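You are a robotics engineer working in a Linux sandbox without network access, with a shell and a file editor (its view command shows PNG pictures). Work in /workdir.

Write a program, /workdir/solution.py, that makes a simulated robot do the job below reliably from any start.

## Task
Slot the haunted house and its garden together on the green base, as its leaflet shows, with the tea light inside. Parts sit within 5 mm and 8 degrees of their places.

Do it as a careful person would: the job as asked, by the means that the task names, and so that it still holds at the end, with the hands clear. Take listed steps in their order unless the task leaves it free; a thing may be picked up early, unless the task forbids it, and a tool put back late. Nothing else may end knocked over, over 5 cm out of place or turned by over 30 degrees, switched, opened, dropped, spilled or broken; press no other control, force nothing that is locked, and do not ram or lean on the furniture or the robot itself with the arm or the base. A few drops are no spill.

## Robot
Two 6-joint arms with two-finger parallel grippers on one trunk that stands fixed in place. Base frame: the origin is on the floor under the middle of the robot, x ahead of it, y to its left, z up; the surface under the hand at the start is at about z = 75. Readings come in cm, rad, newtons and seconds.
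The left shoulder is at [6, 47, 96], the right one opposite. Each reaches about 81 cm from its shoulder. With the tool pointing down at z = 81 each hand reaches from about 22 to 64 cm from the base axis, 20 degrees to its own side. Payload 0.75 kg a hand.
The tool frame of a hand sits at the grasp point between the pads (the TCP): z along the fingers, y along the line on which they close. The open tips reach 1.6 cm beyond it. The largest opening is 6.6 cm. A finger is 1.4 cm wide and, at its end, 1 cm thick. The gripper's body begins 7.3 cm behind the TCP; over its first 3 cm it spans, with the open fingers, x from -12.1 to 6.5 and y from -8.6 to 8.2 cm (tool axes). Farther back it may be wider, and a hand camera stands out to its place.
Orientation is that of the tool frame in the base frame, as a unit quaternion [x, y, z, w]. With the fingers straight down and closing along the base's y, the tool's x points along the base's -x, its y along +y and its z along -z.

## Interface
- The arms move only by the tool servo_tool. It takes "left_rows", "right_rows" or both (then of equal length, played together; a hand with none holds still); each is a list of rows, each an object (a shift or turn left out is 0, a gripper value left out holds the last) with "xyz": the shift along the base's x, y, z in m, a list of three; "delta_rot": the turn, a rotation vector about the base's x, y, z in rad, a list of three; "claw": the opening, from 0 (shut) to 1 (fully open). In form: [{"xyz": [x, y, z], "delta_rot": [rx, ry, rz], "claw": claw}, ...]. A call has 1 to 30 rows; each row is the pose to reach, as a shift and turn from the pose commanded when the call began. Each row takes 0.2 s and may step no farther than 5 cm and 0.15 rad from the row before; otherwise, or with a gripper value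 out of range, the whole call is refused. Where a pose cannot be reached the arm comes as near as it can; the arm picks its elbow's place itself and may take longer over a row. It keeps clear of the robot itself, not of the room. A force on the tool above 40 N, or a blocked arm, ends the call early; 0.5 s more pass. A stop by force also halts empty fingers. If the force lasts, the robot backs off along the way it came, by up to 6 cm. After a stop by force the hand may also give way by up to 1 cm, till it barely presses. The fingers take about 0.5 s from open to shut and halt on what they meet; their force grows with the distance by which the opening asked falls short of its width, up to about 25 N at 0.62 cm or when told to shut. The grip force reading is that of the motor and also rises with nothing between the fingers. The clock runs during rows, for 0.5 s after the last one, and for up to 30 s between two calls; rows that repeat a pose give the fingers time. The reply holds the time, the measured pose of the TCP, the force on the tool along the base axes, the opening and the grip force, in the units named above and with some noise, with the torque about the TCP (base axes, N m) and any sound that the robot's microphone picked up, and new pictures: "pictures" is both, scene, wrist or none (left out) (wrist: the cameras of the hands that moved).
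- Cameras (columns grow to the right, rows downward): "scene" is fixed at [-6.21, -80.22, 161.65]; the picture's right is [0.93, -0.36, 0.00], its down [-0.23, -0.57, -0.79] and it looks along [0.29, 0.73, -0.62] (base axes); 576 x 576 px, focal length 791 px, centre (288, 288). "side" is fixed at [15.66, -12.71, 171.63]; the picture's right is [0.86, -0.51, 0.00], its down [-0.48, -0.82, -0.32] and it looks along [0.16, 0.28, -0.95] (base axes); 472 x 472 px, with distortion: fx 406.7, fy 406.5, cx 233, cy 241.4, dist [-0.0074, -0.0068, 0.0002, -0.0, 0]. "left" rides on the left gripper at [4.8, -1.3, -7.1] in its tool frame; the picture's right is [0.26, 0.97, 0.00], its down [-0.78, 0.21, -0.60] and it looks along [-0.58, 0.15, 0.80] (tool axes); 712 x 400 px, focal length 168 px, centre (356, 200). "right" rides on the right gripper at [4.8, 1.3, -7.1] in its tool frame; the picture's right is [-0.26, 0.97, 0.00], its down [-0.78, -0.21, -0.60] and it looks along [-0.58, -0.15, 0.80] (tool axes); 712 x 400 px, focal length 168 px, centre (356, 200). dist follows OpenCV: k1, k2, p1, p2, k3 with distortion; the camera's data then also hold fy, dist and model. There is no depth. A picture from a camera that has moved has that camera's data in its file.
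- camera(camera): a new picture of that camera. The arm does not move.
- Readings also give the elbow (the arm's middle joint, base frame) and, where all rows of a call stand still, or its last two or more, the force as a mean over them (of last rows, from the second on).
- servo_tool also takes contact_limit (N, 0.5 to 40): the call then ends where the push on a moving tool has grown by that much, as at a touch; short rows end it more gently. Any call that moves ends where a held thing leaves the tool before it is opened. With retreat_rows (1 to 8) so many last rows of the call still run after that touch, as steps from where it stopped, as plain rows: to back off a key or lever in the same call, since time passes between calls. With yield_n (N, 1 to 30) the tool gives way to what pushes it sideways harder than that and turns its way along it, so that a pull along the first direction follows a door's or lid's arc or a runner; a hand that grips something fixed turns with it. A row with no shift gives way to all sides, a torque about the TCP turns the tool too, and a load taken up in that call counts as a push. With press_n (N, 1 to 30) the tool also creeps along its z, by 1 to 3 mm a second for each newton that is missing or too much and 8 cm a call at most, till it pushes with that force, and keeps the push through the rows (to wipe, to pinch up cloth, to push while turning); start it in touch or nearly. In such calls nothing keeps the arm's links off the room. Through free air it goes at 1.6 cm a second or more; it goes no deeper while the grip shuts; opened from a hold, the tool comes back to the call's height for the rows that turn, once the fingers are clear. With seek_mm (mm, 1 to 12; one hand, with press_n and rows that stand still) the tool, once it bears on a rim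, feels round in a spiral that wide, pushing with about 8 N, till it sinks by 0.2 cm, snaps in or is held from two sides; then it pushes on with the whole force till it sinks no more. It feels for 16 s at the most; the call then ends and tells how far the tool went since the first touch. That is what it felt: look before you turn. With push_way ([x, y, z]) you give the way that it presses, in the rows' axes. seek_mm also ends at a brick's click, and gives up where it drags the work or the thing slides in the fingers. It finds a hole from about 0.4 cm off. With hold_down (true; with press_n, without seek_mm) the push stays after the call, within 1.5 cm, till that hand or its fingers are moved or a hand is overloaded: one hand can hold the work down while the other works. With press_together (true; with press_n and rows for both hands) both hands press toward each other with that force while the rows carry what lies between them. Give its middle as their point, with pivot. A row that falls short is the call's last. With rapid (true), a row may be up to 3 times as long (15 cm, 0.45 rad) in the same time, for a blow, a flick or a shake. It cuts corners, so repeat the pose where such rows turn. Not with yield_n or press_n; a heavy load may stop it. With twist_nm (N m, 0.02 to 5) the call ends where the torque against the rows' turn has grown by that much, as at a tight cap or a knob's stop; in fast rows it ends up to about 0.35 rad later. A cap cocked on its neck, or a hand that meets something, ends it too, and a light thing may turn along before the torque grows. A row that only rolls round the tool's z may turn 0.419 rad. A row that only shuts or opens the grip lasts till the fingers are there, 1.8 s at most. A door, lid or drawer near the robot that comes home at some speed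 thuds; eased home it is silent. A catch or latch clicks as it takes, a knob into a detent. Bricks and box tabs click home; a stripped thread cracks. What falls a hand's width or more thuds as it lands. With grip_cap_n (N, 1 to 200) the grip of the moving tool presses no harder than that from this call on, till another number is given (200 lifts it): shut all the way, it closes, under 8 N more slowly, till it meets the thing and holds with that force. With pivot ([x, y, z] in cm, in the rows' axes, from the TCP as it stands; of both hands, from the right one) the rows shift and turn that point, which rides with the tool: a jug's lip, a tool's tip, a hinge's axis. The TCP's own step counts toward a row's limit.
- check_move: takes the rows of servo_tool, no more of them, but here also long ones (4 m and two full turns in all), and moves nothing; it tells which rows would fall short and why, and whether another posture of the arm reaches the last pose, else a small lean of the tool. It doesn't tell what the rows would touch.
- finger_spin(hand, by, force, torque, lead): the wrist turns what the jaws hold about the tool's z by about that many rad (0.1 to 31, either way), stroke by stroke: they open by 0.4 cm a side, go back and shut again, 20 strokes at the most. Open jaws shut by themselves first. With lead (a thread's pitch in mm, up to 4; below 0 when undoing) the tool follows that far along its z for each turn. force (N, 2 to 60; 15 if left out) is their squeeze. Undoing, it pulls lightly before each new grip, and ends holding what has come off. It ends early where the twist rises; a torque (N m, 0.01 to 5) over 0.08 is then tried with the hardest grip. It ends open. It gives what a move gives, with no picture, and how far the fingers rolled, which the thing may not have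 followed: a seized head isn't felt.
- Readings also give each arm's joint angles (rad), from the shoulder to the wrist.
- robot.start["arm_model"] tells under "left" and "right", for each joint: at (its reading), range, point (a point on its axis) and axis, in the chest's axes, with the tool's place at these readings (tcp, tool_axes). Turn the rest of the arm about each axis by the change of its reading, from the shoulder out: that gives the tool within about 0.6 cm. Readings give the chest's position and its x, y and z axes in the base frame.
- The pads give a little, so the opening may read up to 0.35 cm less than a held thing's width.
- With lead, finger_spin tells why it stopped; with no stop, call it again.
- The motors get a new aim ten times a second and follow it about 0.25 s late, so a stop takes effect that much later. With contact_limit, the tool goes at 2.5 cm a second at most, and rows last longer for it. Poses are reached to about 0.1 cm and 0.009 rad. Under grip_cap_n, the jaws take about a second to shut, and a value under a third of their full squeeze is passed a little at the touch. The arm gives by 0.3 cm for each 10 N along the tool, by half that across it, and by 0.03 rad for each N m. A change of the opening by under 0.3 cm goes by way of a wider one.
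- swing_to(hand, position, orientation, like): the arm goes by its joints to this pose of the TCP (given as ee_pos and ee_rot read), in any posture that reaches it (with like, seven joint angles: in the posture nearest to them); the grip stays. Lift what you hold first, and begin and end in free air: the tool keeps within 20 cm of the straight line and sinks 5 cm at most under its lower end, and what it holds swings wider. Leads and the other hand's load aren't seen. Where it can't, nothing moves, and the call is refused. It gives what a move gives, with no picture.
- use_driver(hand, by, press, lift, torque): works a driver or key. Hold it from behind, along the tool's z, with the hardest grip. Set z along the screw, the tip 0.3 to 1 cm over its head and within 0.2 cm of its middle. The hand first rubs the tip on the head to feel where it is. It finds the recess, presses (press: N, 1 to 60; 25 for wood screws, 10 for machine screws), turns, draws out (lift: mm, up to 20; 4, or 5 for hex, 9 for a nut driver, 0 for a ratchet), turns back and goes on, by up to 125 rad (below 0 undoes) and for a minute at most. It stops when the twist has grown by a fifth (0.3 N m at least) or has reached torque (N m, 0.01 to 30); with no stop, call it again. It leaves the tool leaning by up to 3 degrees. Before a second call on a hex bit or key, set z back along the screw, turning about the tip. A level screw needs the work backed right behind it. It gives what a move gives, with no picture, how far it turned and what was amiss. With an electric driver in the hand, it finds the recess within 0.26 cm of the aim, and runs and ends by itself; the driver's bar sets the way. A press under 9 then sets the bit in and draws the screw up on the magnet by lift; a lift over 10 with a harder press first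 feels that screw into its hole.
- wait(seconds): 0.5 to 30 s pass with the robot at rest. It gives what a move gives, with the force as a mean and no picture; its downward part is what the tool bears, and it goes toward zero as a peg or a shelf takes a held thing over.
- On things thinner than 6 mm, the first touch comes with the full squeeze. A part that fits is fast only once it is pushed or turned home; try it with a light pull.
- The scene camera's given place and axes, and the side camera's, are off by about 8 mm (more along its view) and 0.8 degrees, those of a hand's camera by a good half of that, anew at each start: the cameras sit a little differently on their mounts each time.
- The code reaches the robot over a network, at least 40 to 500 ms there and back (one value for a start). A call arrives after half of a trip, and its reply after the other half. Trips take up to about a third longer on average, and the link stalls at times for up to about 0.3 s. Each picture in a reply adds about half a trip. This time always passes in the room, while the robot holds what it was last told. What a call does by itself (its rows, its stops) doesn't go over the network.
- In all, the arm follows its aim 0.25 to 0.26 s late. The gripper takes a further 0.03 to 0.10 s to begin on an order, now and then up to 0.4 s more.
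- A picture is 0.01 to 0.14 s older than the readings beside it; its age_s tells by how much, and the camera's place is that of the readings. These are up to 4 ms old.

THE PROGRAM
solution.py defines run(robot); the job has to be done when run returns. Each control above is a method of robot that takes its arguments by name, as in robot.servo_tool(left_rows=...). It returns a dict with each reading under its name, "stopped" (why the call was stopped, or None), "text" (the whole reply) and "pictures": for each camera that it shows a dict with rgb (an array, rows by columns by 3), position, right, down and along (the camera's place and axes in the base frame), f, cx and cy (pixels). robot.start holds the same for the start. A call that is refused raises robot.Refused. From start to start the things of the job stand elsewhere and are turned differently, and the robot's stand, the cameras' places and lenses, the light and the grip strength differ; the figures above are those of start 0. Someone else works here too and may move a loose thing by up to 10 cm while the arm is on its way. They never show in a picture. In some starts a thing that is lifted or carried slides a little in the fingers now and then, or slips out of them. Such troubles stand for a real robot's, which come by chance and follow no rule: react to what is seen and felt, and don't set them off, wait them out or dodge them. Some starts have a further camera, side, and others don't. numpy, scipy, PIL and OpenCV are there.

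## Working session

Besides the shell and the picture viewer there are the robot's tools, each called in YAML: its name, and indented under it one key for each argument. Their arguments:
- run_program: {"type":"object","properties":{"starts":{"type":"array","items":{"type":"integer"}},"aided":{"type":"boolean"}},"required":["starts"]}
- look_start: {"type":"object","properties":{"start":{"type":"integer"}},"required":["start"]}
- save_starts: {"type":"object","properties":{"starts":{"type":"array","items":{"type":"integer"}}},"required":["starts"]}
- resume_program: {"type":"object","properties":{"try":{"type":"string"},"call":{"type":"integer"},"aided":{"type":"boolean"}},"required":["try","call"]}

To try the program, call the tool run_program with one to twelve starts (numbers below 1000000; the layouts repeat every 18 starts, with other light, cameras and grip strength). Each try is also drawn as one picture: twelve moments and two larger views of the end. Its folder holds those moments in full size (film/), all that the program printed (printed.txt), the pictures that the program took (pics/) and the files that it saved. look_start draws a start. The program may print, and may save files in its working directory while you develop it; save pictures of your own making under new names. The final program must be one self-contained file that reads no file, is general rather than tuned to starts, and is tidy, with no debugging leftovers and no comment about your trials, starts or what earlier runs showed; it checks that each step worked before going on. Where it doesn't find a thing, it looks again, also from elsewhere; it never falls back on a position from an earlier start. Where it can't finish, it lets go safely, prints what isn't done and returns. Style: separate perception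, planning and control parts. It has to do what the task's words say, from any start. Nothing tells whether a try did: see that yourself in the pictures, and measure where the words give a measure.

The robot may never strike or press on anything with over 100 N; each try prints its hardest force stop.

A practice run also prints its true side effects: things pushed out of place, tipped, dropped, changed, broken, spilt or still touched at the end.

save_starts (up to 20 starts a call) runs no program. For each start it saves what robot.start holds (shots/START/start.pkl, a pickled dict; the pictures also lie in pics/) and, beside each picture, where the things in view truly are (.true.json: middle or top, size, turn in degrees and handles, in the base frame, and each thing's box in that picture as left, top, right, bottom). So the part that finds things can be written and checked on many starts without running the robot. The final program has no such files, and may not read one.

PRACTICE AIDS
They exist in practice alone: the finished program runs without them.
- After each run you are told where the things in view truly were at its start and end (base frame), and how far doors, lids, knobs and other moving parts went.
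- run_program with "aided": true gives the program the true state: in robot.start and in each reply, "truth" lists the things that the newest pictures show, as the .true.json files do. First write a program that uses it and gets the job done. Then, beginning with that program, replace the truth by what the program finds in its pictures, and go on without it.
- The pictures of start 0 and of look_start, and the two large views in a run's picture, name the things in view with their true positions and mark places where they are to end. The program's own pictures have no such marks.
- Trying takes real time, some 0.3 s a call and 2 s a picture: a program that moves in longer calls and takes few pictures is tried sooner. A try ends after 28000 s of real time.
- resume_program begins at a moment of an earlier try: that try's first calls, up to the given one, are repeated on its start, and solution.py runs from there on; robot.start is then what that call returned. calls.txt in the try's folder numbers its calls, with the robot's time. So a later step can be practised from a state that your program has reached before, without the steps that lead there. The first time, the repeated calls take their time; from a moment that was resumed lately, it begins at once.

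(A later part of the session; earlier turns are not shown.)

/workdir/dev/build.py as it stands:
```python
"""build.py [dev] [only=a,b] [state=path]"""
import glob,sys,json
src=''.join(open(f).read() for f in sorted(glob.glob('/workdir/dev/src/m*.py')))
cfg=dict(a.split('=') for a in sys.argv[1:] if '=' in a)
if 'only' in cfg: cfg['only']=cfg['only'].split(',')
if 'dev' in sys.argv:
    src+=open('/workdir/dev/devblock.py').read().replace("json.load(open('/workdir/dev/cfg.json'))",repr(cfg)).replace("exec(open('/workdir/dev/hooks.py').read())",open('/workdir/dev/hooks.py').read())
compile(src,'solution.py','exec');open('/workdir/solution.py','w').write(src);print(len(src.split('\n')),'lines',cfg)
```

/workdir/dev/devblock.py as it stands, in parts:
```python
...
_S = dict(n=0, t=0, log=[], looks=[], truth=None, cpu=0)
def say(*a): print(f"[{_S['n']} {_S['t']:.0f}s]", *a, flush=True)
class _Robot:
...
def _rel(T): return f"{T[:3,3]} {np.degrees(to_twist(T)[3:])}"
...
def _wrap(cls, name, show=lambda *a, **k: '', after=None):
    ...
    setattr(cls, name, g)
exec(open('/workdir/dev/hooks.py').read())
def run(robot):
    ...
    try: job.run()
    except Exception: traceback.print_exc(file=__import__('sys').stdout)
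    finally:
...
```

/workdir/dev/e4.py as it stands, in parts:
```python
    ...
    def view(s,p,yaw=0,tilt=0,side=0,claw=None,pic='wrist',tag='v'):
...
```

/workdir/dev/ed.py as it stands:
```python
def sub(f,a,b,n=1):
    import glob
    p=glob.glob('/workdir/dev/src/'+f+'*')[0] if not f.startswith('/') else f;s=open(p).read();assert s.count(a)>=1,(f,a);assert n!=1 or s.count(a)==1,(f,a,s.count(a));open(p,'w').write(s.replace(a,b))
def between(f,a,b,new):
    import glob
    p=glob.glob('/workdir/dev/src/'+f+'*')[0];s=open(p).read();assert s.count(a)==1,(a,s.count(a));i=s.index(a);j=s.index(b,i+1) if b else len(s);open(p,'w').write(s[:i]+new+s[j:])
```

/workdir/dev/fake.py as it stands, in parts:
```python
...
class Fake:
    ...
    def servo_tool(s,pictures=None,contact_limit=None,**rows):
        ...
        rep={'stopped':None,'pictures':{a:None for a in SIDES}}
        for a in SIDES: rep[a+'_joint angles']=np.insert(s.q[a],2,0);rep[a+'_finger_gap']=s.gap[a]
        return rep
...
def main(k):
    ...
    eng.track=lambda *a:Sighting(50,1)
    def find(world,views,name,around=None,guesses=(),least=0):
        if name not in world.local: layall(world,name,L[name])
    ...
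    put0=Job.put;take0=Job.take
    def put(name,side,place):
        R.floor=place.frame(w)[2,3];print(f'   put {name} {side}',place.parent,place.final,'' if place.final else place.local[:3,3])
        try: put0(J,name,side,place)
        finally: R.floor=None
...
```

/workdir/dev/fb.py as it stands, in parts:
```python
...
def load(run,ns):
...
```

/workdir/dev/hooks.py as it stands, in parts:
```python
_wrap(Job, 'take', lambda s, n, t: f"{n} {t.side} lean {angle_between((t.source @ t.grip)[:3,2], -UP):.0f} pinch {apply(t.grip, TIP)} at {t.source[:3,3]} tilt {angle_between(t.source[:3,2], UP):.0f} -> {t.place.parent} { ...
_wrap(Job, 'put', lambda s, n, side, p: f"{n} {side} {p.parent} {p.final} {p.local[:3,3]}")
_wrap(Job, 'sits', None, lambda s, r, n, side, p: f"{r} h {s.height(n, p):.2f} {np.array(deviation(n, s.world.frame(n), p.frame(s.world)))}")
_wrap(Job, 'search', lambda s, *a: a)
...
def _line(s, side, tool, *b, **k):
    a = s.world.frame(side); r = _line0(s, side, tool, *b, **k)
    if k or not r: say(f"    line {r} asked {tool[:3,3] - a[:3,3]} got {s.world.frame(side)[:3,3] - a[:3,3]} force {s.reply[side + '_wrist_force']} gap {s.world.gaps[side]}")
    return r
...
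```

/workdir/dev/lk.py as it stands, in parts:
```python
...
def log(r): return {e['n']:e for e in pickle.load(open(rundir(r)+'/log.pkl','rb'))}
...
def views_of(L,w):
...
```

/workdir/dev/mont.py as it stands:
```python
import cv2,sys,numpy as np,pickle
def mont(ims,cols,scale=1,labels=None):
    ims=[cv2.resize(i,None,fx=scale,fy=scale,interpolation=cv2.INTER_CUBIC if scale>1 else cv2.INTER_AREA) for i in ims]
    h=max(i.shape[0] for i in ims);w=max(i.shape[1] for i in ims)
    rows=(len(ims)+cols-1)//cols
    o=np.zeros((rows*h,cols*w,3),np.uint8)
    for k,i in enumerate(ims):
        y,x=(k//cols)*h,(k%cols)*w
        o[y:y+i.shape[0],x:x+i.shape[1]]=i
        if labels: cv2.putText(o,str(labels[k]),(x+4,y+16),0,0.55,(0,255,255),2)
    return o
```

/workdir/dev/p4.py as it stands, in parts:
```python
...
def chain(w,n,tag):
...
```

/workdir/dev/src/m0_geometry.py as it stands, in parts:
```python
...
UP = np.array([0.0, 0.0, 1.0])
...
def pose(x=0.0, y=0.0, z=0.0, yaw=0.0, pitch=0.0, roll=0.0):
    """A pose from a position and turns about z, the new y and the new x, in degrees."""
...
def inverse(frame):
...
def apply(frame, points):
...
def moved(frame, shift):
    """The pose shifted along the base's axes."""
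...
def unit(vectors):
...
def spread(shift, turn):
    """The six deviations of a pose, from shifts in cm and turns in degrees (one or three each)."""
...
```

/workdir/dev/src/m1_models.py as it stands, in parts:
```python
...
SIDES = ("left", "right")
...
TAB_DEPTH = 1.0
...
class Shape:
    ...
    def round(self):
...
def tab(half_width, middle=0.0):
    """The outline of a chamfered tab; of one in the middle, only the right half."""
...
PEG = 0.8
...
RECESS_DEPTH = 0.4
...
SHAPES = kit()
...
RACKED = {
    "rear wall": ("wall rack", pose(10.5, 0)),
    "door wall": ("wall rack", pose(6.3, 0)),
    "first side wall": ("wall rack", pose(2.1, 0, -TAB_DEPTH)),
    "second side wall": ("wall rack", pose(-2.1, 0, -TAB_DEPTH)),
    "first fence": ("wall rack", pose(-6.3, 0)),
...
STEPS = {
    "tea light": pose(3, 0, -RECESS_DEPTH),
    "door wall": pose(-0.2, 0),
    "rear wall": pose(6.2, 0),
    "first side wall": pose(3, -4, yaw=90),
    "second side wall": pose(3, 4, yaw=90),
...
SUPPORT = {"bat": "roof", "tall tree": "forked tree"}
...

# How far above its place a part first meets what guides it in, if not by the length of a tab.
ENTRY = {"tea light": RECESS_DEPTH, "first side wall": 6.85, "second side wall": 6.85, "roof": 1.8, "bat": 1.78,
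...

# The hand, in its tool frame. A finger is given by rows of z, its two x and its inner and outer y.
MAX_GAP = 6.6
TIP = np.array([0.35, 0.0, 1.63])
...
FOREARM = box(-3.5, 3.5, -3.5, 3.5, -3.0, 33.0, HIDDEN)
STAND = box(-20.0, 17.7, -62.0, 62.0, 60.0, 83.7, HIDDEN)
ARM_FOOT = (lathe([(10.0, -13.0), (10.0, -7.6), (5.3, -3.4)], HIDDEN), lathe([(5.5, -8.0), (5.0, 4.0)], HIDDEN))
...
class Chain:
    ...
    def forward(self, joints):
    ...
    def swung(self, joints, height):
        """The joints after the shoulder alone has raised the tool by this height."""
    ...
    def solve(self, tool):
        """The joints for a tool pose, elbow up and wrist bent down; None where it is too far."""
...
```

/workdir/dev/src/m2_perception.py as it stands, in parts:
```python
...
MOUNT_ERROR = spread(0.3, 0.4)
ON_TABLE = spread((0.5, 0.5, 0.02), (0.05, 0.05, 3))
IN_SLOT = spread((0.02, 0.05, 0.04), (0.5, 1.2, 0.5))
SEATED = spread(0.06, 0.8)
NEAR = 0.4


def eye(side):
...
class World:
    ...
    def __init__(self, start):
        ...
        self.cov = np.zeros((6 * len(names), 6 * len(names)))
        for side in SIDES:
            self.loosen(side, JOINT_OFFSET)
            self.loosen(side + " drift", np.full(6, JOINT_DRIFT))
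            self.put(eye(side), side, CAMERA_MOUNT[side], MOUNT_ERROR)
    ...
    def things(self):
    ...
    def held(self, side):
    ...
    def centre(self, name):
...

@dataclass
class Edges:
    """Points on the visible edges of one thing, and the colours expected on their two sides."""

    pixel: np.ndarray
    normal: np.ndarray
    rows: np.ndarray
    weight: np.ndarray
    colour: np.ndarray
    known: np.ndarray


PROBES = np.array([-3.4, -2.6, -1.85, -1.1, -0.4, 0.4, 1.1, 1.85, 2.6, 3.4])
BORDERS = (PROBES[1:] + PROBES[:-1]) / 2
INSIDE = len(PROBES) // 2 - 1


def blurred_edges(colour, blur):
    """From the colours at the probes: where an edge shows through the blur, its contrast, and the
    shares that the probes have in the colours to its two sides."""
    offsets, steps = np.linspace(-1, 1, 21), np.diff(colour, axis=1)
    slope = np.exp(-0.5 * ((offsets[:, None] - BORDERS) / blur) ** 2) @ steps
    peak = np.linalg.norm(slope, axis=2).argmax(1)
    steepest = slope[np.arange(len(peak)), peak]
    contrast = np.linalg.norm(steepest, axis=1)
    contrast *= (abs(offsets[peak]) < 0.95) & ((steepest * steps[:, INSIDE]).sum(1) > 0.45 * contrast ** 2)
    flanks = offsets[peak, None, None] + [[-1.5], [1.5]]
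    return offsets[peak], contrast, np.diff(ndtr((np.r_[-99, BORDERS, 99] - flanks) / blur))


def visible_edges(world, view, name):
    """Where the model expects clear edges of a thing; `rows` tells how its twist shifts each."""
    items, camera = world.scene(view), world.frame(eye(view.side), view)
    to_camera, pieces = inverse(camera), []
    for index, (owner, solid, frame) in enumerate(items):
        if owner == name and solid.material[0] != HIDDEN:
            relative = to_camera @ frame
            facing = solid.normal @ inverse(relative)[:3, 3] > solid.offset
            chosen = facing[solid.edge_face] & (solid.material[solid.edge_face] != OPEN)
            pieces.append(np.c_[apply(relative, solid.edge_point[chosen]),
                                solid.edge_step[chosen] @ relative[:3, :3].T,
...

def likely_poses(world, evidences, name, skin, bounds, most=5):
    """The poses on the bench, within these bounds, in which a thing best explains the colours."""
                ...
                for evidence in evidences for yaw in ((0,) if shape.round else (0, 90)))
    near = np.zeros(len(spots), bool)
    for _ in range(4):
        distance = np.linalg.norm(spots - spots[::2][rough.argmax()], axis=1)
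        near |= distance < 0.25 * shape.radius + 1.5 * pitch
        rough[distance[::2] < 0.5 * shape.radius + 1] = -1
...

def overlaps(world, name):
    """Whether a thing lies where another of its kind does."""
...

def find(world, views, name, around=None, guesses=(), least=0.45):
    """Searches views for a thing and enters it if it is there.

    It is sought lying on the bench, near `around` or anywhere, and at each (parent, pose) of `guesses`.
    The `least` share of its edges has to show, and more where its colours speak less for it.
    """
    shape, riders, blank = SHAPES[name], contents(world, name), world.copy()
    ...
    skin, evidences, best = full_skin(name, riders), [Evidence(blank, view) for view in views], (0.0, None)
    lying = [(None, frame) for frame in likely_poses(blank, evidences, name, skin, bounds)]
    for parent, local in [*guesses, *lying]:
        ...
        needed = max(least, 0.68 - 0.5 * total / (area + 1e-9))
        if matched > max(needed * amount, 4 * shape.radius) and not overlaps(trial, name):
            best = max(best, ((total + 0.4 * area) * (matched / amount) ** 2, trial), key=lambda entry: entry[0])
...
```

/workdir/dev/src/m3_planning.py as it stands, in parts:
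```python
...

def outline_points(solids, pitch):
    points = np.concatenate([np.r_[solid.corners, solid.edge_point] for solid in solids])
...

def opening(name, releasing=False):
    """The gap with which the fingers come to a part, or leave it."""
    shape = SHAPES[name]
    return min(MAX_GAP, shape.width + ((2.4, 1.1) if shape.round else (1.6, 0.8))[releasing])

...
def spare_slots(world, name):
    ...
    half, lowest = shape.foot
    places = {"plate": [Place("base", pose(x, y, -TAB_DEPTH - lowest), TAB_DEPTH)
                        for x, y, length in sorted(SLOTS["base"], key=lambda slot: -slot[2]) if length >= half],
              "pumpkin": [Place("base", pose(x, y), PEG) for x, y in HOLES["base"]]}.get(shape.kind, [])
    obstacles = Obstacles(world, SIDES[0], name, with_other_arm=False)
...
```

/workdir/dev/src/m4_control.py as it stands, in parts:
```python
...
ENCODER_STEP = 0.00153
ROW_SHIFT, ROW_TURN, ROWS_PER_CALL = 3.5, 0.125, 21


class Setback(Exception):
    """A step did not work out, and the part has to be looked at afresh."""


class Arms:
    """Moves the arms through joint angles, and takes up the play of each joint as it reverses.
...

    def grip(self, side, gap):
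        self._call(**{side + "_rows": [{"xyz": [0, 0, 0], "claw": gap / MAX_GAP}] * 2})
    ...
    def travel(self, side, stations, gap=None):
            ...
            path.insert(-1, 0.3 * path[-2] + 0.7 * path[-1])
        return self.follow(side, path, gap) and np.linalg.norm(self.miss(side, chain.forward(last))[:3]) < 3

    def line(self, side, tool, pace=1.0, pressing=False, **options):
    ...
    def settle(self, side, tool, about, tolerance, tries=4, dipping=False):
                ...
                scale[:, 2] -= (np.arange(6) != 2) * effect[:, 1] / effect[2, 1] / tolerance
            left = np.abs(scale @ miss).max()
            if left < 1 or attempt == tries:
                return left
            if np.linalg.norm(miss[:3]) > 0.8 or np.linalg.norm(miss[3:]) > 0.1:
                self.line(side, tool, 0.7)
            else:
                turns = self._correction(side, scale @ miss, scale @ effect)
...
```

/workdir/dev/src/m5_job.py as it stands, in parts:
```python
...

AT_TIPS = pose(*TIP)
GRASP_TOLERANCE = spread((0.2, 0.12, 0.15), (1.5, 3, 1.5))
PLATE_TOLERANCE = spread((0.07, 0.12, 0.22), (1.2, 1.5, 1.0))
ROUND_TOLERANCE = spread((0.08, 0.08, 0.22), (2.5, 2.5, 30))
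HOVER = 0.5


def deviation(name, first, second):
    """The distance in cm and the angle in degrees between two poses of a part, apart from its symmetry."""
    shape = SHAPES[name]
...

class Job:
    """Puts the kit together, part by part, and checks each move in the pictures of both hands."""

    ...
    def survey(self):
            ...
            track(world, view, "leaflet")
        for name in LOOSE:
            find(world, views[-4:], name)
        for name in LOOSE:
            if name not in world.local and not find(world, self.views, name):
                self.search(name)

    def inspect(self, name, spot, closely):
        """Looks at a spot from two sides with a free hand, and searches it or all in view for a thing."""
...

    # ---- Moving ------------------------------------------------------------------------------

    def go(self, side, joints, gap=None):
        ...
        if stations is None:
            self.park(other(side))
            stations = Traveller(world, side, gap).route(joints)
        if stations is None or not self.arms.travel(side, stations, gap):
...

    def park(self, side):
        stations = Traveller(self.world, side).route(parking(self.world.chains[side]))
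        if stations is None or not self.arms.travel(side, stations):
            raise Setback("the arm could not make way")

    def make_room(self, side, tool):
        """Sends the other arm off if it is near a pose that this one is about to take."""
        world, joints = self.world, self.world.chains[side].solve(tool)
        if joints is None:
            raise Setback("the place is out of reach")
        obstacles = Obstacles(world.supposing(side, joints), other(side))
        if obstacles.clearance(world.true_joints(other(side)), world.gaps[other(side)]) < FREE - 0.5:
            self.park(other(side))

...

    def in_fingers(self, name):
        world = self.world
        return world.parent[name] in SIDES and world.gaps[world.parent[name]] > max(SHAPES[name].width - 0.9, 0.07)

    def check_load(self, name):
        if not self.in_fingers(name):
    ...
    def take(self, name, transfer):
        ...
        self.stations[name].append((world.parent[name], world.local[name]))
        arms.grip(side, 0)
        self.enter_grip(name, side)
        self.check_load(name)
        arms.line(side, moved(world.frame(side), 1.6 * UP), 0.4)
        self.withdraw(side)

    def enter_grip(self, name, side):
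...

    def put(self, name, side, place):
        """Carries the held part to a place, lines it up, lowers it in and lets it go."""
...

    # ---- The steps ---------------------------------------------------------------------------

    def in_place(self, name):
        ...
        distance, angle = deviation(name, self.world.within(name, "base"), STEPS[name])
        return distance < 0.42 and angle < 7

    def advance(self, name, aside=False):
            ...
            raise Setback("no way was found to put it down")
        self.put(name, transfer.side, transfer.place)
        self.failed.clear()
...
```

```bash
cd /workdir; grep -n "TEXT" runs/01[34]*/printed.txt | grep -v "start3[127]\|start42" | cut -c1-230; cat > /tmp/a.py <<'E'
import sys;sys.path.insert(0,'dev')
import eng,pickle
from eng import *
from lk import *
for run,n in (('014_start20',601),('014_start37',828)):
    L=pickle.load(open(f'runs/{run}/log.pkl','rb'))
    for r in L:
        if n-4<=r['n']<=n+1: print(r['n'],[ (k,len(v)) for k,v in r['args'].items() if 'rows' in k],np.round(r['left_ee_pos']),np.round(r['right_ee_pos']),np.round(r['left_joint angles'],2),np.round(r['right_joint angles'],2),r['stopped'])
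E
python3 /tmp/a.py; cat dev/eng.py; sed -n 1,40p dev/lk.py
```

```text
runs/013_start21/printed.txt:289:[350 668s]    TEXT left hand out of reach, approached as far as the arm can: row 16 (row 16: joint 6 at its end (1 is at the shoulder); short by 0.7 cm and 0.07 rad)
runs/013_start23/printed.txt:100:[112 240s]    TEXT left hand out of reach, approached as far as the arm can: row 17 (row 17: the arm is stretched; short by 1.0 cm and 0.052 rad)
runs/013_start25/printed.txt:372:[467 828s]    TEXT right hand out of reach, approached as far as the arm can: row 7 (row 7: joint 5 at its end (1 is at the shoulder); short by 1.1 cm and 0.0 rad)
runs/014_start26/printed.txt:386:[466 932s]    TEXT right hand out of reach, approached as far as the arm can: row 2 (row 2: the arm would meet the robot's body; short by 0.3 cm and 0.0 rad)
runs/014_start27/printed.txt:271:[317 542s]    TEXT heard: thud, thud, thud
runs/014_start28/printed.txt:503:[618 1177s]    TEXT right hand out of reach, approached as far as the arm can: row 1 (row 1: the arm would meet the robot's body; short by 0.8 cm and 0.017 rad)
runs/014_start28/printed.txt:505:[619 1178s]    TEXT right hand out of reach, approached as far as the arm can: row 1 (row 1: the arm would meet the robot's body; short by 0.4 cm and 0.0 rad)
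runs/014_start28/printed.txt:507:[620 1178s]    TEXT right hand out of reach, approached as far as the arm can: row 1 (row 1: the arm would meet the robot's body; short by 0.4 cm and 0.017 rad)
runs/014_start28/printed.txt:516:[629 1190s]    TEXT right hand out of reach, approached as far as the arm can: row 1 (row 1: the arm would meet the robot's body; short by 0.3 cm and 0.017 rad)
runs/014_start28/printed.txt:525:[639 1202s]    TEXT right hand out of reach, approached as far as the arm can: row 2 (row 2: the arm would meet the robot's body; short by 0.4 cm and 0.0 rad)
runs/014_start28/printed.txt:544:[661 1235s]    TEXT right hand out of reach, approached as far as the arm can: row 3 (row 3: the arm would meet the robot's body; short by 0.5 cm and 0.0 rad)
runs/014_start28/printed.txt:546:[662 1236s]    TEXT right hand out of reach, approached as far as the arm can: row 2 (row 2: the arm would meet the robot's body; short by 0.6 cm and 0.0 rad)
runs/014_start33/printed.txt:379:[498 1002s]    TEXT left hand out of reach, approached as far as the arm can: row 2 (row 2: the arm would meet the robot's body; short by 0.4 cm and 0.0 rad)
runs/014_start33/printed.txt:388:[509 1017s]    TEXT left hand out of reach, approached as far as the arm can: row 1 (row 1: the arm would meet the robot's body; short by 0.3 cm and 0.0 rad)
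597 [('left_rows', 6)] [37. 15. 94.] [17.  7. 90.] [ 0.78  0.18  0.    1.75  0.06  0.93 -0.37] [ 1.64  0.59  0.    1.51 -1.1   0.97  1.82] None
598 [('left_rows', 1)] [37. 15. 94.] [17.  7. 90.] [ 0.78  0.18  0.    1.75  0.06  0.93 -0.37] [ 1.64  0.59  0.    1.51 -1.1   0.97  1.82] None
599 [('left_rows', 11)] [ 30.  39. 107.] [17.  7. 90.] [ 0.36 -0.34  0.    1.9  -0.06  1.59  0.3 ] [ 1.64  0.59  0.    1.51 -1.1   0.97  1.82] None
600 [('right_rows', 7)] [ 30.  39. 107.] [33.  5. 92.] [ 0.36 -0.34  0.    1.9  -0.06  1.59  0.3 ] [ 1.22  0.6   0.    1.24 -0.43  0.95  0.93] None
601 [('right_rows', 1)] [ 30.  39. 107.] [33.  5. 92.] [ 0.36 -0.34  0.    1.9  -0.06  1.59  0.3 ] [ 1.22  0.6   0.    1.24 -0.42  0.95  0.93] None
602 [('right_rows', 20)] [ 30.  39. 107.] [ 29. -39. 109.] [ 0.36 -0.34  0.    1.9  -0.06  1.59  0.3 ] [ 0.31 -0.36  0.    1.84  0.04  1.66  0.36] None
824 [('left_rows', 1)] [35.  1. 79.] [20. -2. 89.] [ 1.2   0.72  0.    1.62 -1.13  0.65  1.82] [ 1.62  0.6   0.    1.56 -0.96  1.33  2.09] None
825 [('left_rows', 1)] [35.  1. 79.] [20. -2. 89.] [ 1.21  0.72  0.    1.62 -1.13  0.65  1.82] [ 1.62  0.6   0.    1.56 -0.96  1.33  2.09] None
826 [('left_rows', 1)] [35.  1. 79.] [20. -2. 89.] [ 1.21  0.72  0.    1.62 -1.13  0.65  1.82] [ 1.62  0.6   0.    1.56 -0.96  1.33  2.09] None
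827 [('left_rows', 2)] [35.  1. 81.] [20. -2. 89.] [ 1.21  0.67  0.    1.62 -1.08  0.67  1.76] [ 1.62  0.6   0.    1.56 -0.96  1.33  2.09] None
828 [('left_rows', 1)] [35.  1. 81.] [20. -2. 89.] [ 1.21  0.67  0.    1.62 -1.08  0.67  1.76] [ 1.62  0.6   0.    1.56 -0.96  1.33  2.09] None
829 [('left_rows', 1)] [35.  1. 81.] [20. -2. 89.] [ 1.21  0.67  0.    1.62 -1.08  0.67  1.76] [ 1.62  0.6   0.    1.56 -0.96  1.33  2.09] None
"""import helper: builds the modules into one namespace"""
import glob,os,sys,pickle,time,json
_d=os.path.dirname(os.path.abspath(__file__))
for _f in sorted(glob.glob(_d+'/src/m*.py')): exec(compile(open(_f).read(),_f,'exec'))
sys.path.insert(0,_d)
from mont import mont
np.set_printoptions(precision=2,suppress=True,linewidth=200)
def overlay(world,view,names,scale=2,crop=None,wire=True):
    im=cv2.resize(np.ascontiguousarray(np.clip(view.rgb[...,::-1],0,255)).astype(np.uint8),None,fx=scale,fy=scale,interpolation=cv2.INTER_CUBIC)
    for n in names:
        if n not in world.local and n not in SIDES: continue
        e=visible_edges(world,view,n)
        if not len(e.pixel): continue
        pl,ft=edge_candidates(view,e,3);m=(ft*np.exp(-.5*(pl/.55)**2)).sum(1);m=m/(m+CLUTTER)
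        for p,k in zip(e.pixel,m):
            c=(0,255,0) if k>.6 else (0,255,255) if k>.3 else (0,0,255)
            x,y=((p+.5)*scale-.5);cv2.circle(im,(int(round(x*4)),int(round(y*4))),4 if scale>2 else 2,c,-1,shift=2)
    if crop: im=im[crop[1]*scale:crop[3]*scale,crop[0]*scale:crop[2]*scale]
    return np.ascontiguousarray(im)
def synth(world,view):
    px=np.stack(np.meshgrid(np.arange(712),np.arange(400)),-1).reshape(-1,2).astype(float)
    i,m,r,_=render(view,world.frame(eye(view.side),view),world.scene(view),px,1)
    return np.clip(shaded(m,r),0,255).reshape(400,712,3)[...,::-1].astype(np.uint8)
def world6(log):
    w=World({s:Chain(log[0]['arm_model'][s],np.array([0,0,96.])) for s in SIDES});w.read(log[0])
    w.offset={'left': np.array([-0.0068, -0.0053, 0.0074, 0.0222, -0.01, -0.0952]), 'right': np.array([-0.007, 0.0088, -0.0125, -0.0005, 0.0246, 0.0586])}
    for s,m in (('left',((-.56,.04,.01),(.3,-.35,.02))),('right',((-.27,.21,.34),(.31,-.49,0)))):
        T=CAMERA_MOUNT[s].copy();T[:3,3]+=m[0];T[:3,:3]=Rotation.from_rotvec(np.radians(m[1])).as_matrix()@T[:3,:3]
        w.put(eye(s),s,T,spread(.1,.2));w.cov[w.index[s],w.index[s]]=np.eye(6)*.004**2
    w.put('base',None,pose(28.4,16.5,76.5),spread((.05,.05,.02),(.05,.05,.3)))
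    w.put('wall rack',None,pose(32,39.5,76.5),spread((.05,.05,.02),(.05,.05,.1)))
    w.put('garden rack',None,pose(34.6,-9,76.5),spread((.05,.05,.02),(.05,.05,.1)))
    for n,(r,T) in RACKED.items(): w.put(n,r,T,IN_SLOT)
    w.put('roof',None,pose(43.8,20.3,75+EAVES),ON_TABLE)
    w.put('tea light',None,pose(44,6.7,75),ON_TABLE)
    w.put('first pumpkin',None,pose(34.2,-20.6,75+PEG),spread(.2,3))
    w.put('leaflet',None,pose(50,14,75),spread((1,1,.05),(.1,1,2)))
    return w
import sys;sys.path.insert(0,'dev')
import eng
from eng import *
model=pickle.load(open('/workdir/runs/006_start6/log.pkl','rb'))[0]['arm_model']
CH={a:Chain(model[a],np.array([0,0,96.])) for a in SIDES}
def rundir(r):
    a,_,b=str(r).partition('.');return glob.glob(f'/workdir/runs/{int(a):03d}_start{b or "*"}')[0]
def log(r): return {e['n']:e for e in pickle.load(open(rundir(r)+'/log.pkl','rb'))}
def looks(r,want=None):
    with open(rundir(r)+'/looks.pkl','rb') as f:
        while True:
            try: L=pickle.load(f)
            except EOFError: return
            if want is None or L['n'] in want: yield L
def world_of(snap):
    w=World.__new__(World);w.__dict__.update({k:copy.copy(v) for k,v in snap.items()});w.chains=CH;return w
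def views_of(L,w):
    g=dict(w.gain);out=[]
    for s,png in L['views']:
        v=View(w,s);v.rgb=cv2.imdecode(png,1).astype(np.float32)*g.get(s,np.float32(1));v.blur=blur_of(v.rgb);out.append(v)
    return out
def rel(T): return f"{T[:3,3]} {np.degrees(to_twist(T)[3:])}"
def crop_at(w,v,name,hw=110,hh=75):
    c=v.project(apply(inverse(w.frame(eye(v.side),v))@w.frame(name,v),SHAPES[name].centre))
    x=int(np.clip(c[0],hw,712-hw));y=int(np.clip(c[1],hh,400-hh));return (x-hw,y-hh,x+hw,y+hh)
if __name__=='__main__':
    # lk.py run n,n,n cols mode(full|crop|raw|both) [scale]
    ims=[];lab=[];mode=sys.argv[4];sc=int(sys.argv[5]) if len(sys.argv)>5 else (1 if mode=='full' else 3)
    want=sys.argv[2].split(',')
    for L in looks(sys.argv[1],[int(x.rstrip('lr')) for x in want]):
        w=world_of(L['after'])
        for v in views_of(L,w):
            if not (str(L['n']) in want or f"{L['n']}{v.side[0]}" in want): continue
            f=L['focus'] if L['focus'] in w.local else 'base'
            c=None if mode=='full' else crop_at(w,v,f,330//sc,225//sc)
            if mode in('raw','both'): ims.append(overlay(w,v,[],sc,c));lab.append(f"{L['n']}{v.side[0]}")
            if mode!='raw': ims.append(overlay(w,v,w.things()+[v.side],sc,c));lab.append(f"{L['n']}{v.side[0]}")
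    cv2.imwrite('/workdir/dev/a.png',mont(ims,int(sys.argv[3]),1,lab))
```

```bash
cd /workdir; cat > /tmp/e1.py <<'E'
import sys;sys.path.insert(0,'dev')
from ed import *
# models
between('m1','# How far above its place a part first meets','# The hand, in its tool frame','''# The heights over its place at which a part enters what guides it, if not the length of a tab.
ENTRIES = {"tea light": (RECESS_DEPTH,), "first side wall": (6.85, 3.75), "second side wall": (6.85, 3.75),
           "roof": (1.8,), "bat": (1.78,), "tall tree": (5.3, 2.95),
           "first pumpkin": (PEG,), "second pumpkin": (PEG,)}

''')
sub('m1','60.0, 83.7, HIDDEN)','60.0, 83.7, OPEN)')
# perception
sub('m2','ON_TABLE = spread((0.5, 0.5, 0.02), (0.05, 0.05, 3))\n','')
sub('m2','SEATED = spread(0.06, 0.8)\n','SEATED = spread(0.06, 0.8)\nJOSTLED = spread((0.03, 0.1, 0.02), (0.3, 1.5, 0.3))\n')
sub('m2','def likely_poses(world, evidences, name, skin, bounds, most=5):','def likely_poses(world, evidences, name, skin, bounds, decoys, most=5):')
sub('m2','''    near = np.zeros(len(spots), bool)
''','''    near = np.zeros(len(spots), bool)
    for decoy in decoys:
        rough[np.linalg.norm((spots[::2] - decoy)[:, :2], axis=1) < 3] = -1
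''')
sub('m2','def find(world, views, name, around=None, guesses=(), least=0.45):','def find(world, views, name, around=None, guesses=(), least=0.45, decoys=()):')
sub('m2','''    It is sought lying on the bench, near `around` or anywhere, and at each (parent, pose) of `guesses`.
    The `least`''','''    It is sought lying on the bench, near `around` or anywhere, and at each (parent, pose) of `guesses`,
    but not at the spots of `decoys`. The `least`''')
sub('m2','''The `least` share of its edges has to show, and more where its colours speak less for it.''','''The `least` share of its edges has to show, and more where its
    colours speak less for it.''')
sub('m2','likely_poses(blank, evidences, name, skin, bounds)]','likely_poses(blank, evidences, name, skin, bounds, decoys)]')
between('m2','def overlaps(world, name):','def find(','''def overlaps(world, name, decoys):
    """Whether a thing lies where another of its kind does, or a decoy."""
    twins = [world.centre(thing) for thing in world.things() if thing != name and SHAPES[thing] is SHAPES[name]]
    return any(np.linalg.norm(spot - world.centre(name)) < 2 for spot in [*twins, *decoys])


''')
sub('m2','not overlaps(trial, name):','not overlaps(trial, name, decoys):')
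# planning
between('m3','@dataclass\nclass Place:','def opening(','''@dataclass
class Place:
    """A pose for a part, given in a parent, and the heights over it at which the part enters a guide."""

    parent: str
    local: np.ndarray
    entries: tuple = (0.0,)
    final: bool = False

    def frame(self, world):
        return world.frame(self.parent) @ self.local


def final_place(name):
    parent = SUPPORT.get(name, "base")
    local = inverse(STEPS.get(parent, np.eye(4))) @ STEPS[name]
    return Place(parent, local, ENTRIES.get(name, (TAB_DEPTH,)), True)


class Descent:
    """The way of a held part down to a place: at a slant while it is high, and then straight.

    `aside` shifts the aim across the part.
    """

    def __init__(self, world, name, place):
        self.world, self.name, self.place = world, name, place
        self.side, self.grip = world.parent[name], world.local[name]
        self.clear, self.slant, self.aside = place.entries[0] + 1.0, 0.0, 0.0
        traveller = Traveller(world, self.side, with_other_arm=False)
        self.slant = traveller.slant(self.tool(self.clear))
        self.top = traveller.free_above(self.tool(self.clear), 1, self.slant)

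    def tool(self, height):
        """The tool's pose that has the part this high over its place."""
        shift = height * UP + max(height - self.clear, 0) * self.slant
        frame = moved(self.place.frame(self.world) @ pose(x=self.aside), shift)
        return frame @ inverse(self.world.local[self.name])

    def joints(self, height):
        joints = self.world.chains[self.side].solve(self.tool(height))
        if joints is None:
            raise Setback("the place is out of reach")
        return joints

    def height(self):
        return self.world.frame(self.name)[2, 3] - self.place.frame(self.world)[2, 3]

    def foot(self):
        """The part's lowest end in the tool frame."""
        return self.world.local[self.name] @ pose(z=SHAPES[self.name].foot[1])


''')
sub('m3','((2.4, 1.1) if shape.round','((1.8, 1.1) if shape.round')
sub('m3','pose(x, y, -TAB_DEPTH - lowest), TAB_DEPTH)','pose(x, y, -TAB_DEPTH - lowest), (TAB_DEPTH,))')
sub('m3','pose(x, y), PEG)','pose(x, y), (PEG,))')
sub('m3','''def outline_points(''','''class Setback(Exception):
    """A step did not work out, and the part has to be looked at afresh."""


def outline_points(''')
# control
sub('m4','''class Setback(Exception):
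    """A step did not work out, and the part has to be looked at afresh."""


''','')
sub('m4','''ROW_SHIFT, ROW_TURN, ROWS_PER_CALL = 3.5, 0.125, 21
''','''ROW_SHIFT, ROW_TURN, ROWS_PER_CALL = 3.5, 0.125, 21
STIFFNESS = 12.0
HARDEST_PUSH = 13.0
''')
sub('m4','''    def grip(self, side, gap):''','''    def push(self, side):
        """The force in N with which a hand presses down, the joints' friction included."""
        return self.reply[side + "_wrist_force"][2]

    def grip(self, side, gap):''')
sub('m4','''        return self.follow(side, path, gap) and np.linalg.norm(self.miss(side, chain.forward(last))[:3]) < 3
''','''        for rows in (path, [last]):
            if not self.follow(side, rows, gap):
                break
            if (miss := np.linalg.norm(self.miss(side, chain.forward(last))[:3])) < 2.5 or miss > 5:
                return miss < 2.5
        return False
''')
sub('m4','''            left = np.abs(scale @ miss).max()
            if left < 1 or attempt == tries:
''','''            left = np.abs(scale @ miss).max()
            if attempt and self.push(side) > HARDEST_PUSH:
                self.relax(side)
                return np.inf
            if left < 1 or attempt == tries:
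''')
E
python3 /tmp/e1.py; grep -n "ON_TABLE" dev/*.py | cut -c1-80
```

```text
dev/eng.py:34:    w.put('roof',None,pose(43.8,20.3,75+EAVES),ON_TABLE)
dev/eng.py:35:    w.put('tea light',None,pose(44,6.7,75),ON_TABLE)
dev/p2.py:6:    w.put('leaflet',None,w.frame('garden rack')@LEAFLET_BY_RACK,ON_T
dev/t4.py:9:w.put('roof',None,pose(43.8,20.3,75+EAVES),ON_TABLE)
dev/t4.py:10:w.put('tea light',None,pose(44,6.7,75),ON_TABLE)
```

```bash
cd /workdir; cat >> dev/eng.py <<'E'
ON_TABLE = spread((0.5, 0.5, 0.02), (0.05, 0.05, 3))
E
cat > /tmp/e2.py <<'E'
import sys;sys.path.insert(0,'dev')
from ed import *
between('m5','AT_TIPS = pose','def deviation','''AT_TIPS = pose(*TIP)
GRASP_TOLERANCE = spread((0.2, 0.12, 0.15), (1.5, 3, 1.5))
PLATE_TOLERANCE = spread((0.07, 0.12, 0.22), (1.2, 1.5, 1.0))
ROUND_TOLERANCE = spread((0.08, 0.08, 0.22), (2.5, 2.5, 30))
HOVER = 0.5
FEELING, SEATING = 8.0, 12.0


''')
sub('m5','''        for name in LOOSE:
            if name not in world.local and not find(world, self.views, name):
                self.search(name)
''','''        for name in LOOSE:
            if name not in world.local:
                self.search(name)
            elif name in PUMPKINS:
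                self.search(name, world.centre(name))
''')
between('m5','    def inspect(self','    # ---- Moving','''    def views_of(self, spot, distances):
        """Looks at a spot from two sides with a free hand."""
        world, views = self.world, []
        free = [side for side in SIDES if not world.held(side)]
        for side in sorted(free * 2, key=lambda side: np.linalg.norm(world.chains[side].shoulder - spot)):
            taken = [world.frame(eye(view.side), view)[:3, 3] for view in views]
            if len(views) < 2 and (joints := search_viewpoint(world, side, spot, taken, distances)) is not None:
                self.go(side, joints, MAX_GAP)
                self.look(side)
                views += self.views
        return views

    def guesses(self, name):
        """The (parent, pose) at which a thing is believed to be, or was lately."""
        world = self.world
        present = [(world.parent[name], world.local[name])] if name in world.local else []
        return [*present, *self.stations[name][-2:], *([RACKED[name]] if name in RACKED else [])]

    def inspect(self, name, spot):
        """Whether a close look shows a thing near a spot."""
        views = self.views_of(spot, (15, 19, 26) if SHAPES[name].radius < 4 else (24, 29))
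        return bool(views) and find(self.world, views, name, spot, self.guesses(name))

    def search(self, name, last=None):
        """Looks for a thing where it last was, and then all over the bench. Returns whether it is found.

        What is seen from afar has to pass a close look, or else it is noted as a decoy.
        """
        world, decoys = self.world, []
        spots = [apply(world.frame(board), (x, y, 0)) for board, x, y in (
            ("base", 12, 2), ("garden rack", -12, 0), ("garden rack", 9, -8), ("garden rack", 12, 12),
            ("garden rack", -8, -10), ("wall rack", 9, -6), ("base", -6, 0), ("wall rack", -9, 0))]
        if last is not None:
            if self.inspect(name, last):
                return True
            decoys.append(last)
            spots.sort(key=lambda spot: np.linalg.norm((spot - last)[:2]))
        for spot in spots:
            views = self.views_of(spot, (24, 29))
            while views and len(decoys) < 6 and find(world, views, name, None, self.guesses(name), decoys=decoys):
                seen = world.centre(name)
                if self.inspect(name, seen):
                    return True
                decoys.append(seen)
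        return False

''')
sub('m5','''            self.park(other(side))
            stations = Traveller(world, side, gap).route(joints)''','''            self.send_off(other(side))
            stations = Traveller(world, side, gap).route(joints)''')
between('m5','    def park(self','    def make_room','''    def park(self, side):
        """Takes an arm out of the other's way. Returns whether it got there."""
        stations = Traveller(self.world, side).route(parking(self.world.chains[side]))
        return stations is not None and self.arms.travel(side, stations)

    def send_off(self, side):
        """Parks an arm, after the other one if that hems it in."""
        if not self.park(side) and not (self.park(other(side)) and self.park(side)):
            raise Setback("the arm could not make way")

''')
sub('m5','''< FREE - 0.5:
            self.park(other(side))''','''< FREE - 0.5:
            self.send_off(other(side))''')
sub('m5','''        arms.grip(side, 0)
        self.enter_grip(name, side)
        self.check_load(name)
''','''        arms.grip(side, 0)
        if not spans(name, world.gaps[side]) or world.gaps[side] > SHAPES[name].width + 0.5:
            arms.grip(side, opening(name))
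            raise Setback("the fingers did not shut on it")
        self.enter_grip(name, side)
''')
between('m5','    def in_fingers(self','    def check_load','''    def in_fingers(self, name):
        return self.world.parent[name] in SIDES and spans(name, self.world.gaps[self.world.parent[name]])

''')
sub('m5','''class Job:
''','''def spans(name, gap):
    """Whether shut fingers stand far enough apart to hold a part."""
    return gap > max(SHAPES[name].width - 0.9, 0.07)


class Job:
''')
between('m5','    def put(self, name, side, place):','    # ---- The steps','''    def put(self, name, place):
        """Carries the held part to a place, feels it in and lets it go."""
        way = Descent(self.world, name, place)
        self.make_room(way.side, way.tool(0))
        self.go(way.side, way.top)
        self.check_load(name)
        self.watch(way)
        for entry, floor in zip(place.entries, [*(entry + 1.0 for entry in place.entries[1:]), None]):
            self.thread(way, entry, floor)
        if place.final and name in UNSTEADY:
            self.true_up(way)
        self.release(name, way.side, place)

    def watch(self, way):
        """Brings the other hand's camera to where it sees a held part above its entry."""
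        world, helper = self.world, other(way.side)
        twins = [world.supposing(way.side, way.joints(height)) for height in (way.place.entries[0] + HOVER, 0)]
        obstacles = Obstacles(world, helper)
        for twin in twins:
            obstacles.add_arm(twin, way.side)
        for joints in best_viewpoints(twins[0], helper, way.name, obstacles)[:4]:
            stations = Traveller(world, helper, MAX_GAP).route(joints)
            if stations is not None and self.arms.travel(helper, stations, MAX_GAP):
                return
        if not self.park(helper):
            raise Setback("the other arm could not make way")

    def thread(self, way, entry, floor):
        """Takes the part through an entry, down to a height or else home. After a miss it aims anew."""
        world, arms = self.world, self.arms
        for attempt, aside in enumerate((0, 0, 0.17, -0.17)):
            way.aside = aside
            self.line_up(way, entry)
            self.enter(way, entry)
            self.lower(way, floor, FEELING + attempt)
            way.aside = 0.0
            if way.height() < floor + 0.4 if floor else self.sits(way):
                return
            arms.relax(way.side)
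            arms.line(way.side, moved(world.frame(way.side), (entry + 1.0 - way.height()) * UP), 0.5)
        raise Setback("it does not go in")

    def line_up(self, way, entry):
        """Brings the part to just above an entry, by turns of looking and correcting."""
        world, arms, name, side, place = self.world, self.arms, way.name, way.side, way.place
        tolerance = (ROUND_TOLERANCE if SHAPES[name].round else PLATE_TOLERANCE) * (1 if entry else 2)
        board, before, chain = "base" if place.final else place.parent, place.frame(world), world.chains[side]
        for attempt in range(5):
            if not self.look_at_load(name, *([side] if attempt % 2 else [other(side), side])) and attempt > 1:
                raise Setback("it is not seen in the fingers")
            if entry == place.entries[0] and deviation(name, world.local[name], way.grip)[1] > 12:
                raise Setback("it has turned in the fingers")
            if not self.confirm(board):
                self.search(board, world.centre(board))
            if np.linalg.norm((place.frame(world) - before)[:3, 3]) > 1.5:
                raise Setback("its place has moved")
            aim = chain.forward(chain.swung(way.joints(entry), HOVER))
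            miss = arms.miss(side, aim, way.foot())
            if np.linalg.norm(miss[:2]) > 0.7 or np.abs(miss / tolerance)[3:].max() > 4:
                arms.settle(side, way.tool(max(way.height(), entry + 1.0)), way.foot(), 3 * tolerance, 2)
            left = arms.settle(side, aim, way.foot(), tolerance, 5, entry > 0)
            if left < 1.5 and np.abs(miss / tolerance).max() < 4:
                return

    def enter(self, way, entry):
        """Dips the part to the level of an entry and, unless it is in, takes out the drift of the dip."""
        arms, side = self.arms, way.side
        for _ in range(3):
            above = way.height() - entry
            if above < 0.2 or not arms.dip(side, above + 0.1, contact_limit=8):
                break
        if entry and way.height() > entry - 0.3 and arms.push(side) < FEELING - 2:
            inward = unit((self.world.chains[side].shoulder - self.world.centre(way.name)) * [1, 1, 0])
            window = spread((0.13, 0.13 if SHAPES[way.name].round else 0.19, 0.25), (4, 4, 3))
            arms.settle(side, moved(way.tool(way.height()), 0.05 * inward), way.foot(), window, 4)

    def lower(self, way, floor, force):
        """Lowers the part in short steps till it is at a height, or resists with about this force."""
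        arms, side = self.arms, way.side
        start, top = self.world.frame(side), way.height()
        height, aimed, progress = top, top, 1.0
        while height > (floor + 0.25 if floor else -0.8) and height - aimed < 1.2:
            seating = way.name not in UNSTEADY and height < min(0.45, way.place.entries[-1] / 2)
            step = ((SEATING if seating else force) - arms.push(side)) / STIFFNESS
            if step < 0.15 and progress < 0.1:
                return
            aimed -= np.clip(step, 0.15, 0.45)
            free = arms.line(side, moved(start, (aimed - top) * UP), 0.45, True, contact_limit=15)
            self.check_load(way.name)
            height, progress = way.height(), height - way.height()
            if not free:
                return

    def sits(self, way):
        """Whether the held part is home. The push may have shifted the base and the parts near it a little."""
        world, name = self.world, way.name
        world.loosen("base", spread((0.05, 0.05, 0.005), (0.01, 0.01, 0.2)))
        for part in contents(world, "base"):
            if np.linalg.norm(world.centre(part) - world.centre(name)) < 9:
                world.loosen(part, JOSTLED)
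        self.look_at_load(name, other(way.side), way.side)
        home, shape = way.place.frame(world), SHAPES[name]
        distance, angle = deviation(name, world.frame(name), home)
        across = apply(inverse(home) @ world.frame(name), (0, 0, shape.foot[1] / 2))[0] * (shape.kind == "plate")
        return way.height() < 0.3 and distance < 0.65 and abs(across) < 0.3 and angle < (14 if shape.round else 8)

    def true_up(self, way):
        """Draws the roof, or the bat and the roof with it, to the middle of the play along the ridge."""
        world, arms, name, side = self.world, self.arms, way.name, way.side
        for _ in range(3):
            middle = apply(world.frame("base") @ STEPS[name], SHAPES[name].centre)
            ridge = world.frame("base")[:3, 0]
            miss = (middle - world.centre(name)) @ ridge
            if abs(miss) < 0.17:
                return
            arms.relax(side)
            arms.settle(side, moved(world.frame(side), miss * ridge + 0.05 * UP), AT_TIPS, spread(0.11, 2), 3)
            if "roof" in contents(world, "base"):
                world.loosen("roof", 2 * JOSTLED)
            self.look_at_load(name, other(side), side)

    def release(self, name, side, place):
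        """Opens the fingers, draws them off and checks that the part stays."""
        world, arms = self.world, self.arms
        board = "base" if place.final else place.parent
        seat = world.within(place.parent, board) @ place.local
        self.stations[name].append((board, seat))
        arms.relax(side)
        arms.grip(side, opening(name, releasing=True))
        world.put(name, board, seat, spread(0.15, 4 if SHAPES[name].round else 2))
        self.withdraw(side, 1.0, slanting=True)
        self.look(other(side), side, focus=name)
        if not self.confirm(name):
            raise Setback("it did not stay where it was put")
        if place.final and self.in_place(name):
            world.put(name, board, seat if SHAPES[name].round else world.within(name, board), SEATED)

''')
sub('m5','''        return distance < 0.42 and angle < 7
''','''        return distance < 0.46 and angle < (20 if name in PUMPKINS else 7.5)
''')
sub('m5','self.put(name, transfer.side, transfer.place)','self.put(name, transfer.place)')
sub('m5','''            for side in SIDES:
                self.park(side)
''','''            for side in SIDES:
                self.send_off(side)
''')
# dev hooks
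H='/workdir/dev/hooks.py'
sub(H,'''lambda s, n, side, p: f"{n} {side} {p.parent}''','''lambda s, n, p: f"{n} {s.world.parent[n]} {p.parent}''')
sub(H,'''lambda s, r, n, side, p: f"{r} h {s.height(n, p):.2f} {np.array(deviation(n, s.world.frame(n), p.frame(s.world)))}")''','''lambda s, r, w: f"{r} h {w.height():.2f} {np.array(deviation(w.name, s.world.frame(w.name), w.place.frame(s.world)))} {(inverse(w.place.frame(s.world)) @ s.world.frame(w.name))[:3,3]}")
_wrap(Job, 'enter', None, lambda s, r, w, e: f"{w.name} e {e} aside {w.aside} h {w.height():.2f} off {s.arms.miss(w.side, w.tool(w.height()), w.foot())[:2]} F {s.arms.push(w.side):.1f}")
_lower0 = Job.lower
def _lower(s, w, floor, force):
    _S['steps'] = []; _S['way'] = w
    try: _lower0(s, w, floor, force)
    finally: say(f"  lower {w.name} floor {floor} force {force}: " + ' '.join(_S.pop('steps')))
Job.lower = _lower
_wrap(Job, 'true_up', lambda s, w: _rel(s.world.within(w.name, 'base')), lambda s, r, w: _rel(s.world.within(w.name, 'base')))''')
sub(H,'''    if k or not r: say(''','''    if 'steps' in _S: _S['steps'].append(f"{_S['way'].height():.2f}({s.push(side):.0f}){'' if r else '!'}")
    elif k or not r: say(''')
D='/workdir/dev/devblock.py'
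sub(D,'''def say(*a): print(f"[{_S['n']} {_S['t']:.0f}s]", *a, flush=True)''','''_print = print
def _trace(*a):
    with open('trace.txt', 'a') as o: _print(*a, file=o)
def print(*a, **k): _trace(*a); _print(*a, **k)
def say(*a): _trace(f"[{_S['n']} {_S['t']:.0f}s]", *a)''')
sub(D,"except Exception: traceback.print_exc(file=__import__('sys').stdout)","except Exception: print(traceback.format_exc())")
F='/workdir/dev/fake.py'
sub(F,"        for a in SIDES: rep[a+'_joint angles']=","        for a in SIDES: rep[a+'_wrist_force']=[0,0,np.clip(2+12*(s.ch[a].forward(s.q[a])-s.ch[a].forward(np.clip(s.q[a],s.c[a]-DEAD_BAND,s.c[a]+DEAD_BAND)))[2,3],-3,30)];rep[a+'_joint angles']=")
sub(F,"guesses=(),least=0)","guesses=(),least=0,decoys=())")
sub(F,"    def put(name,side,place):\n","    def put(name,place):\n        side=w.parent[name]\n")
sub(F,"put0(J,name,side,place)","put0(J,name,place)")
E
python3 /tmp/e2.py; python3 dev/build.py dev; (python3 dev/fake.py 2 > /tmp/f2.txt 2>&1 &  python3 dev/fake.py 6 > /tmp/f6.txt 2>&1; wait); grep -v "^   \(take\|put\)" /tmp/f2.txt; tail -3 /tmp/f6.txt
```

```text
2586 lines {}
2 tea light True cpu 1.7 calls 23 rows 88 pics 10
2 door wall True cpu 2.1 calls 24 rows 119 pics 9
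2 rear wall True cpu 1.2 calls 23 rows 81 pics 9
2 first side wall True cpu 1.6 calls 37 rows 132 pics 11
2 second side wall True cpu 1.1 calls 36 rows 109 pics 11
2 roof True cpu 1.1 calls 26 rows 102 pics 10
2 bat True cpu 1.4 calls 26 rows 132 pics 9
2 forked tree True cpu 17.0 calls 50 rows 260 pics 18
2 tall tree True cpu 5.5 calls 61 rows 291 pics 20
2 gravestone True cpu 1.3 calls 27 rows 138 pics 9
2 ghost True cpu 3.2 calls 25 rows 106 pics 9
2 moon True cpu 0.9 calls 23 rows 70 pics 9
2 first pumpkin True cpu 2.3 calls 33 rows 183 pics 12
2 second pumpkin True cpu 2.5 calls 29 rows 143 pics 12
2 gate True cpu 1.8 calls 25 rows 108 pics 9
2 first fence True cpu 1.6 calls 25 rows 138 pics 9
2 second fence True cpu 1.0 calls 23 rows 80 pics 9
All parts are in their places.
TOTAL 2 50.928550243377686 543 2473 197
6 second fence True cpu 1.0 calls 26 rows 144 pics 9
All parts are in their places.
TOTAL 6 86.4938554763794 536 2632 191
```

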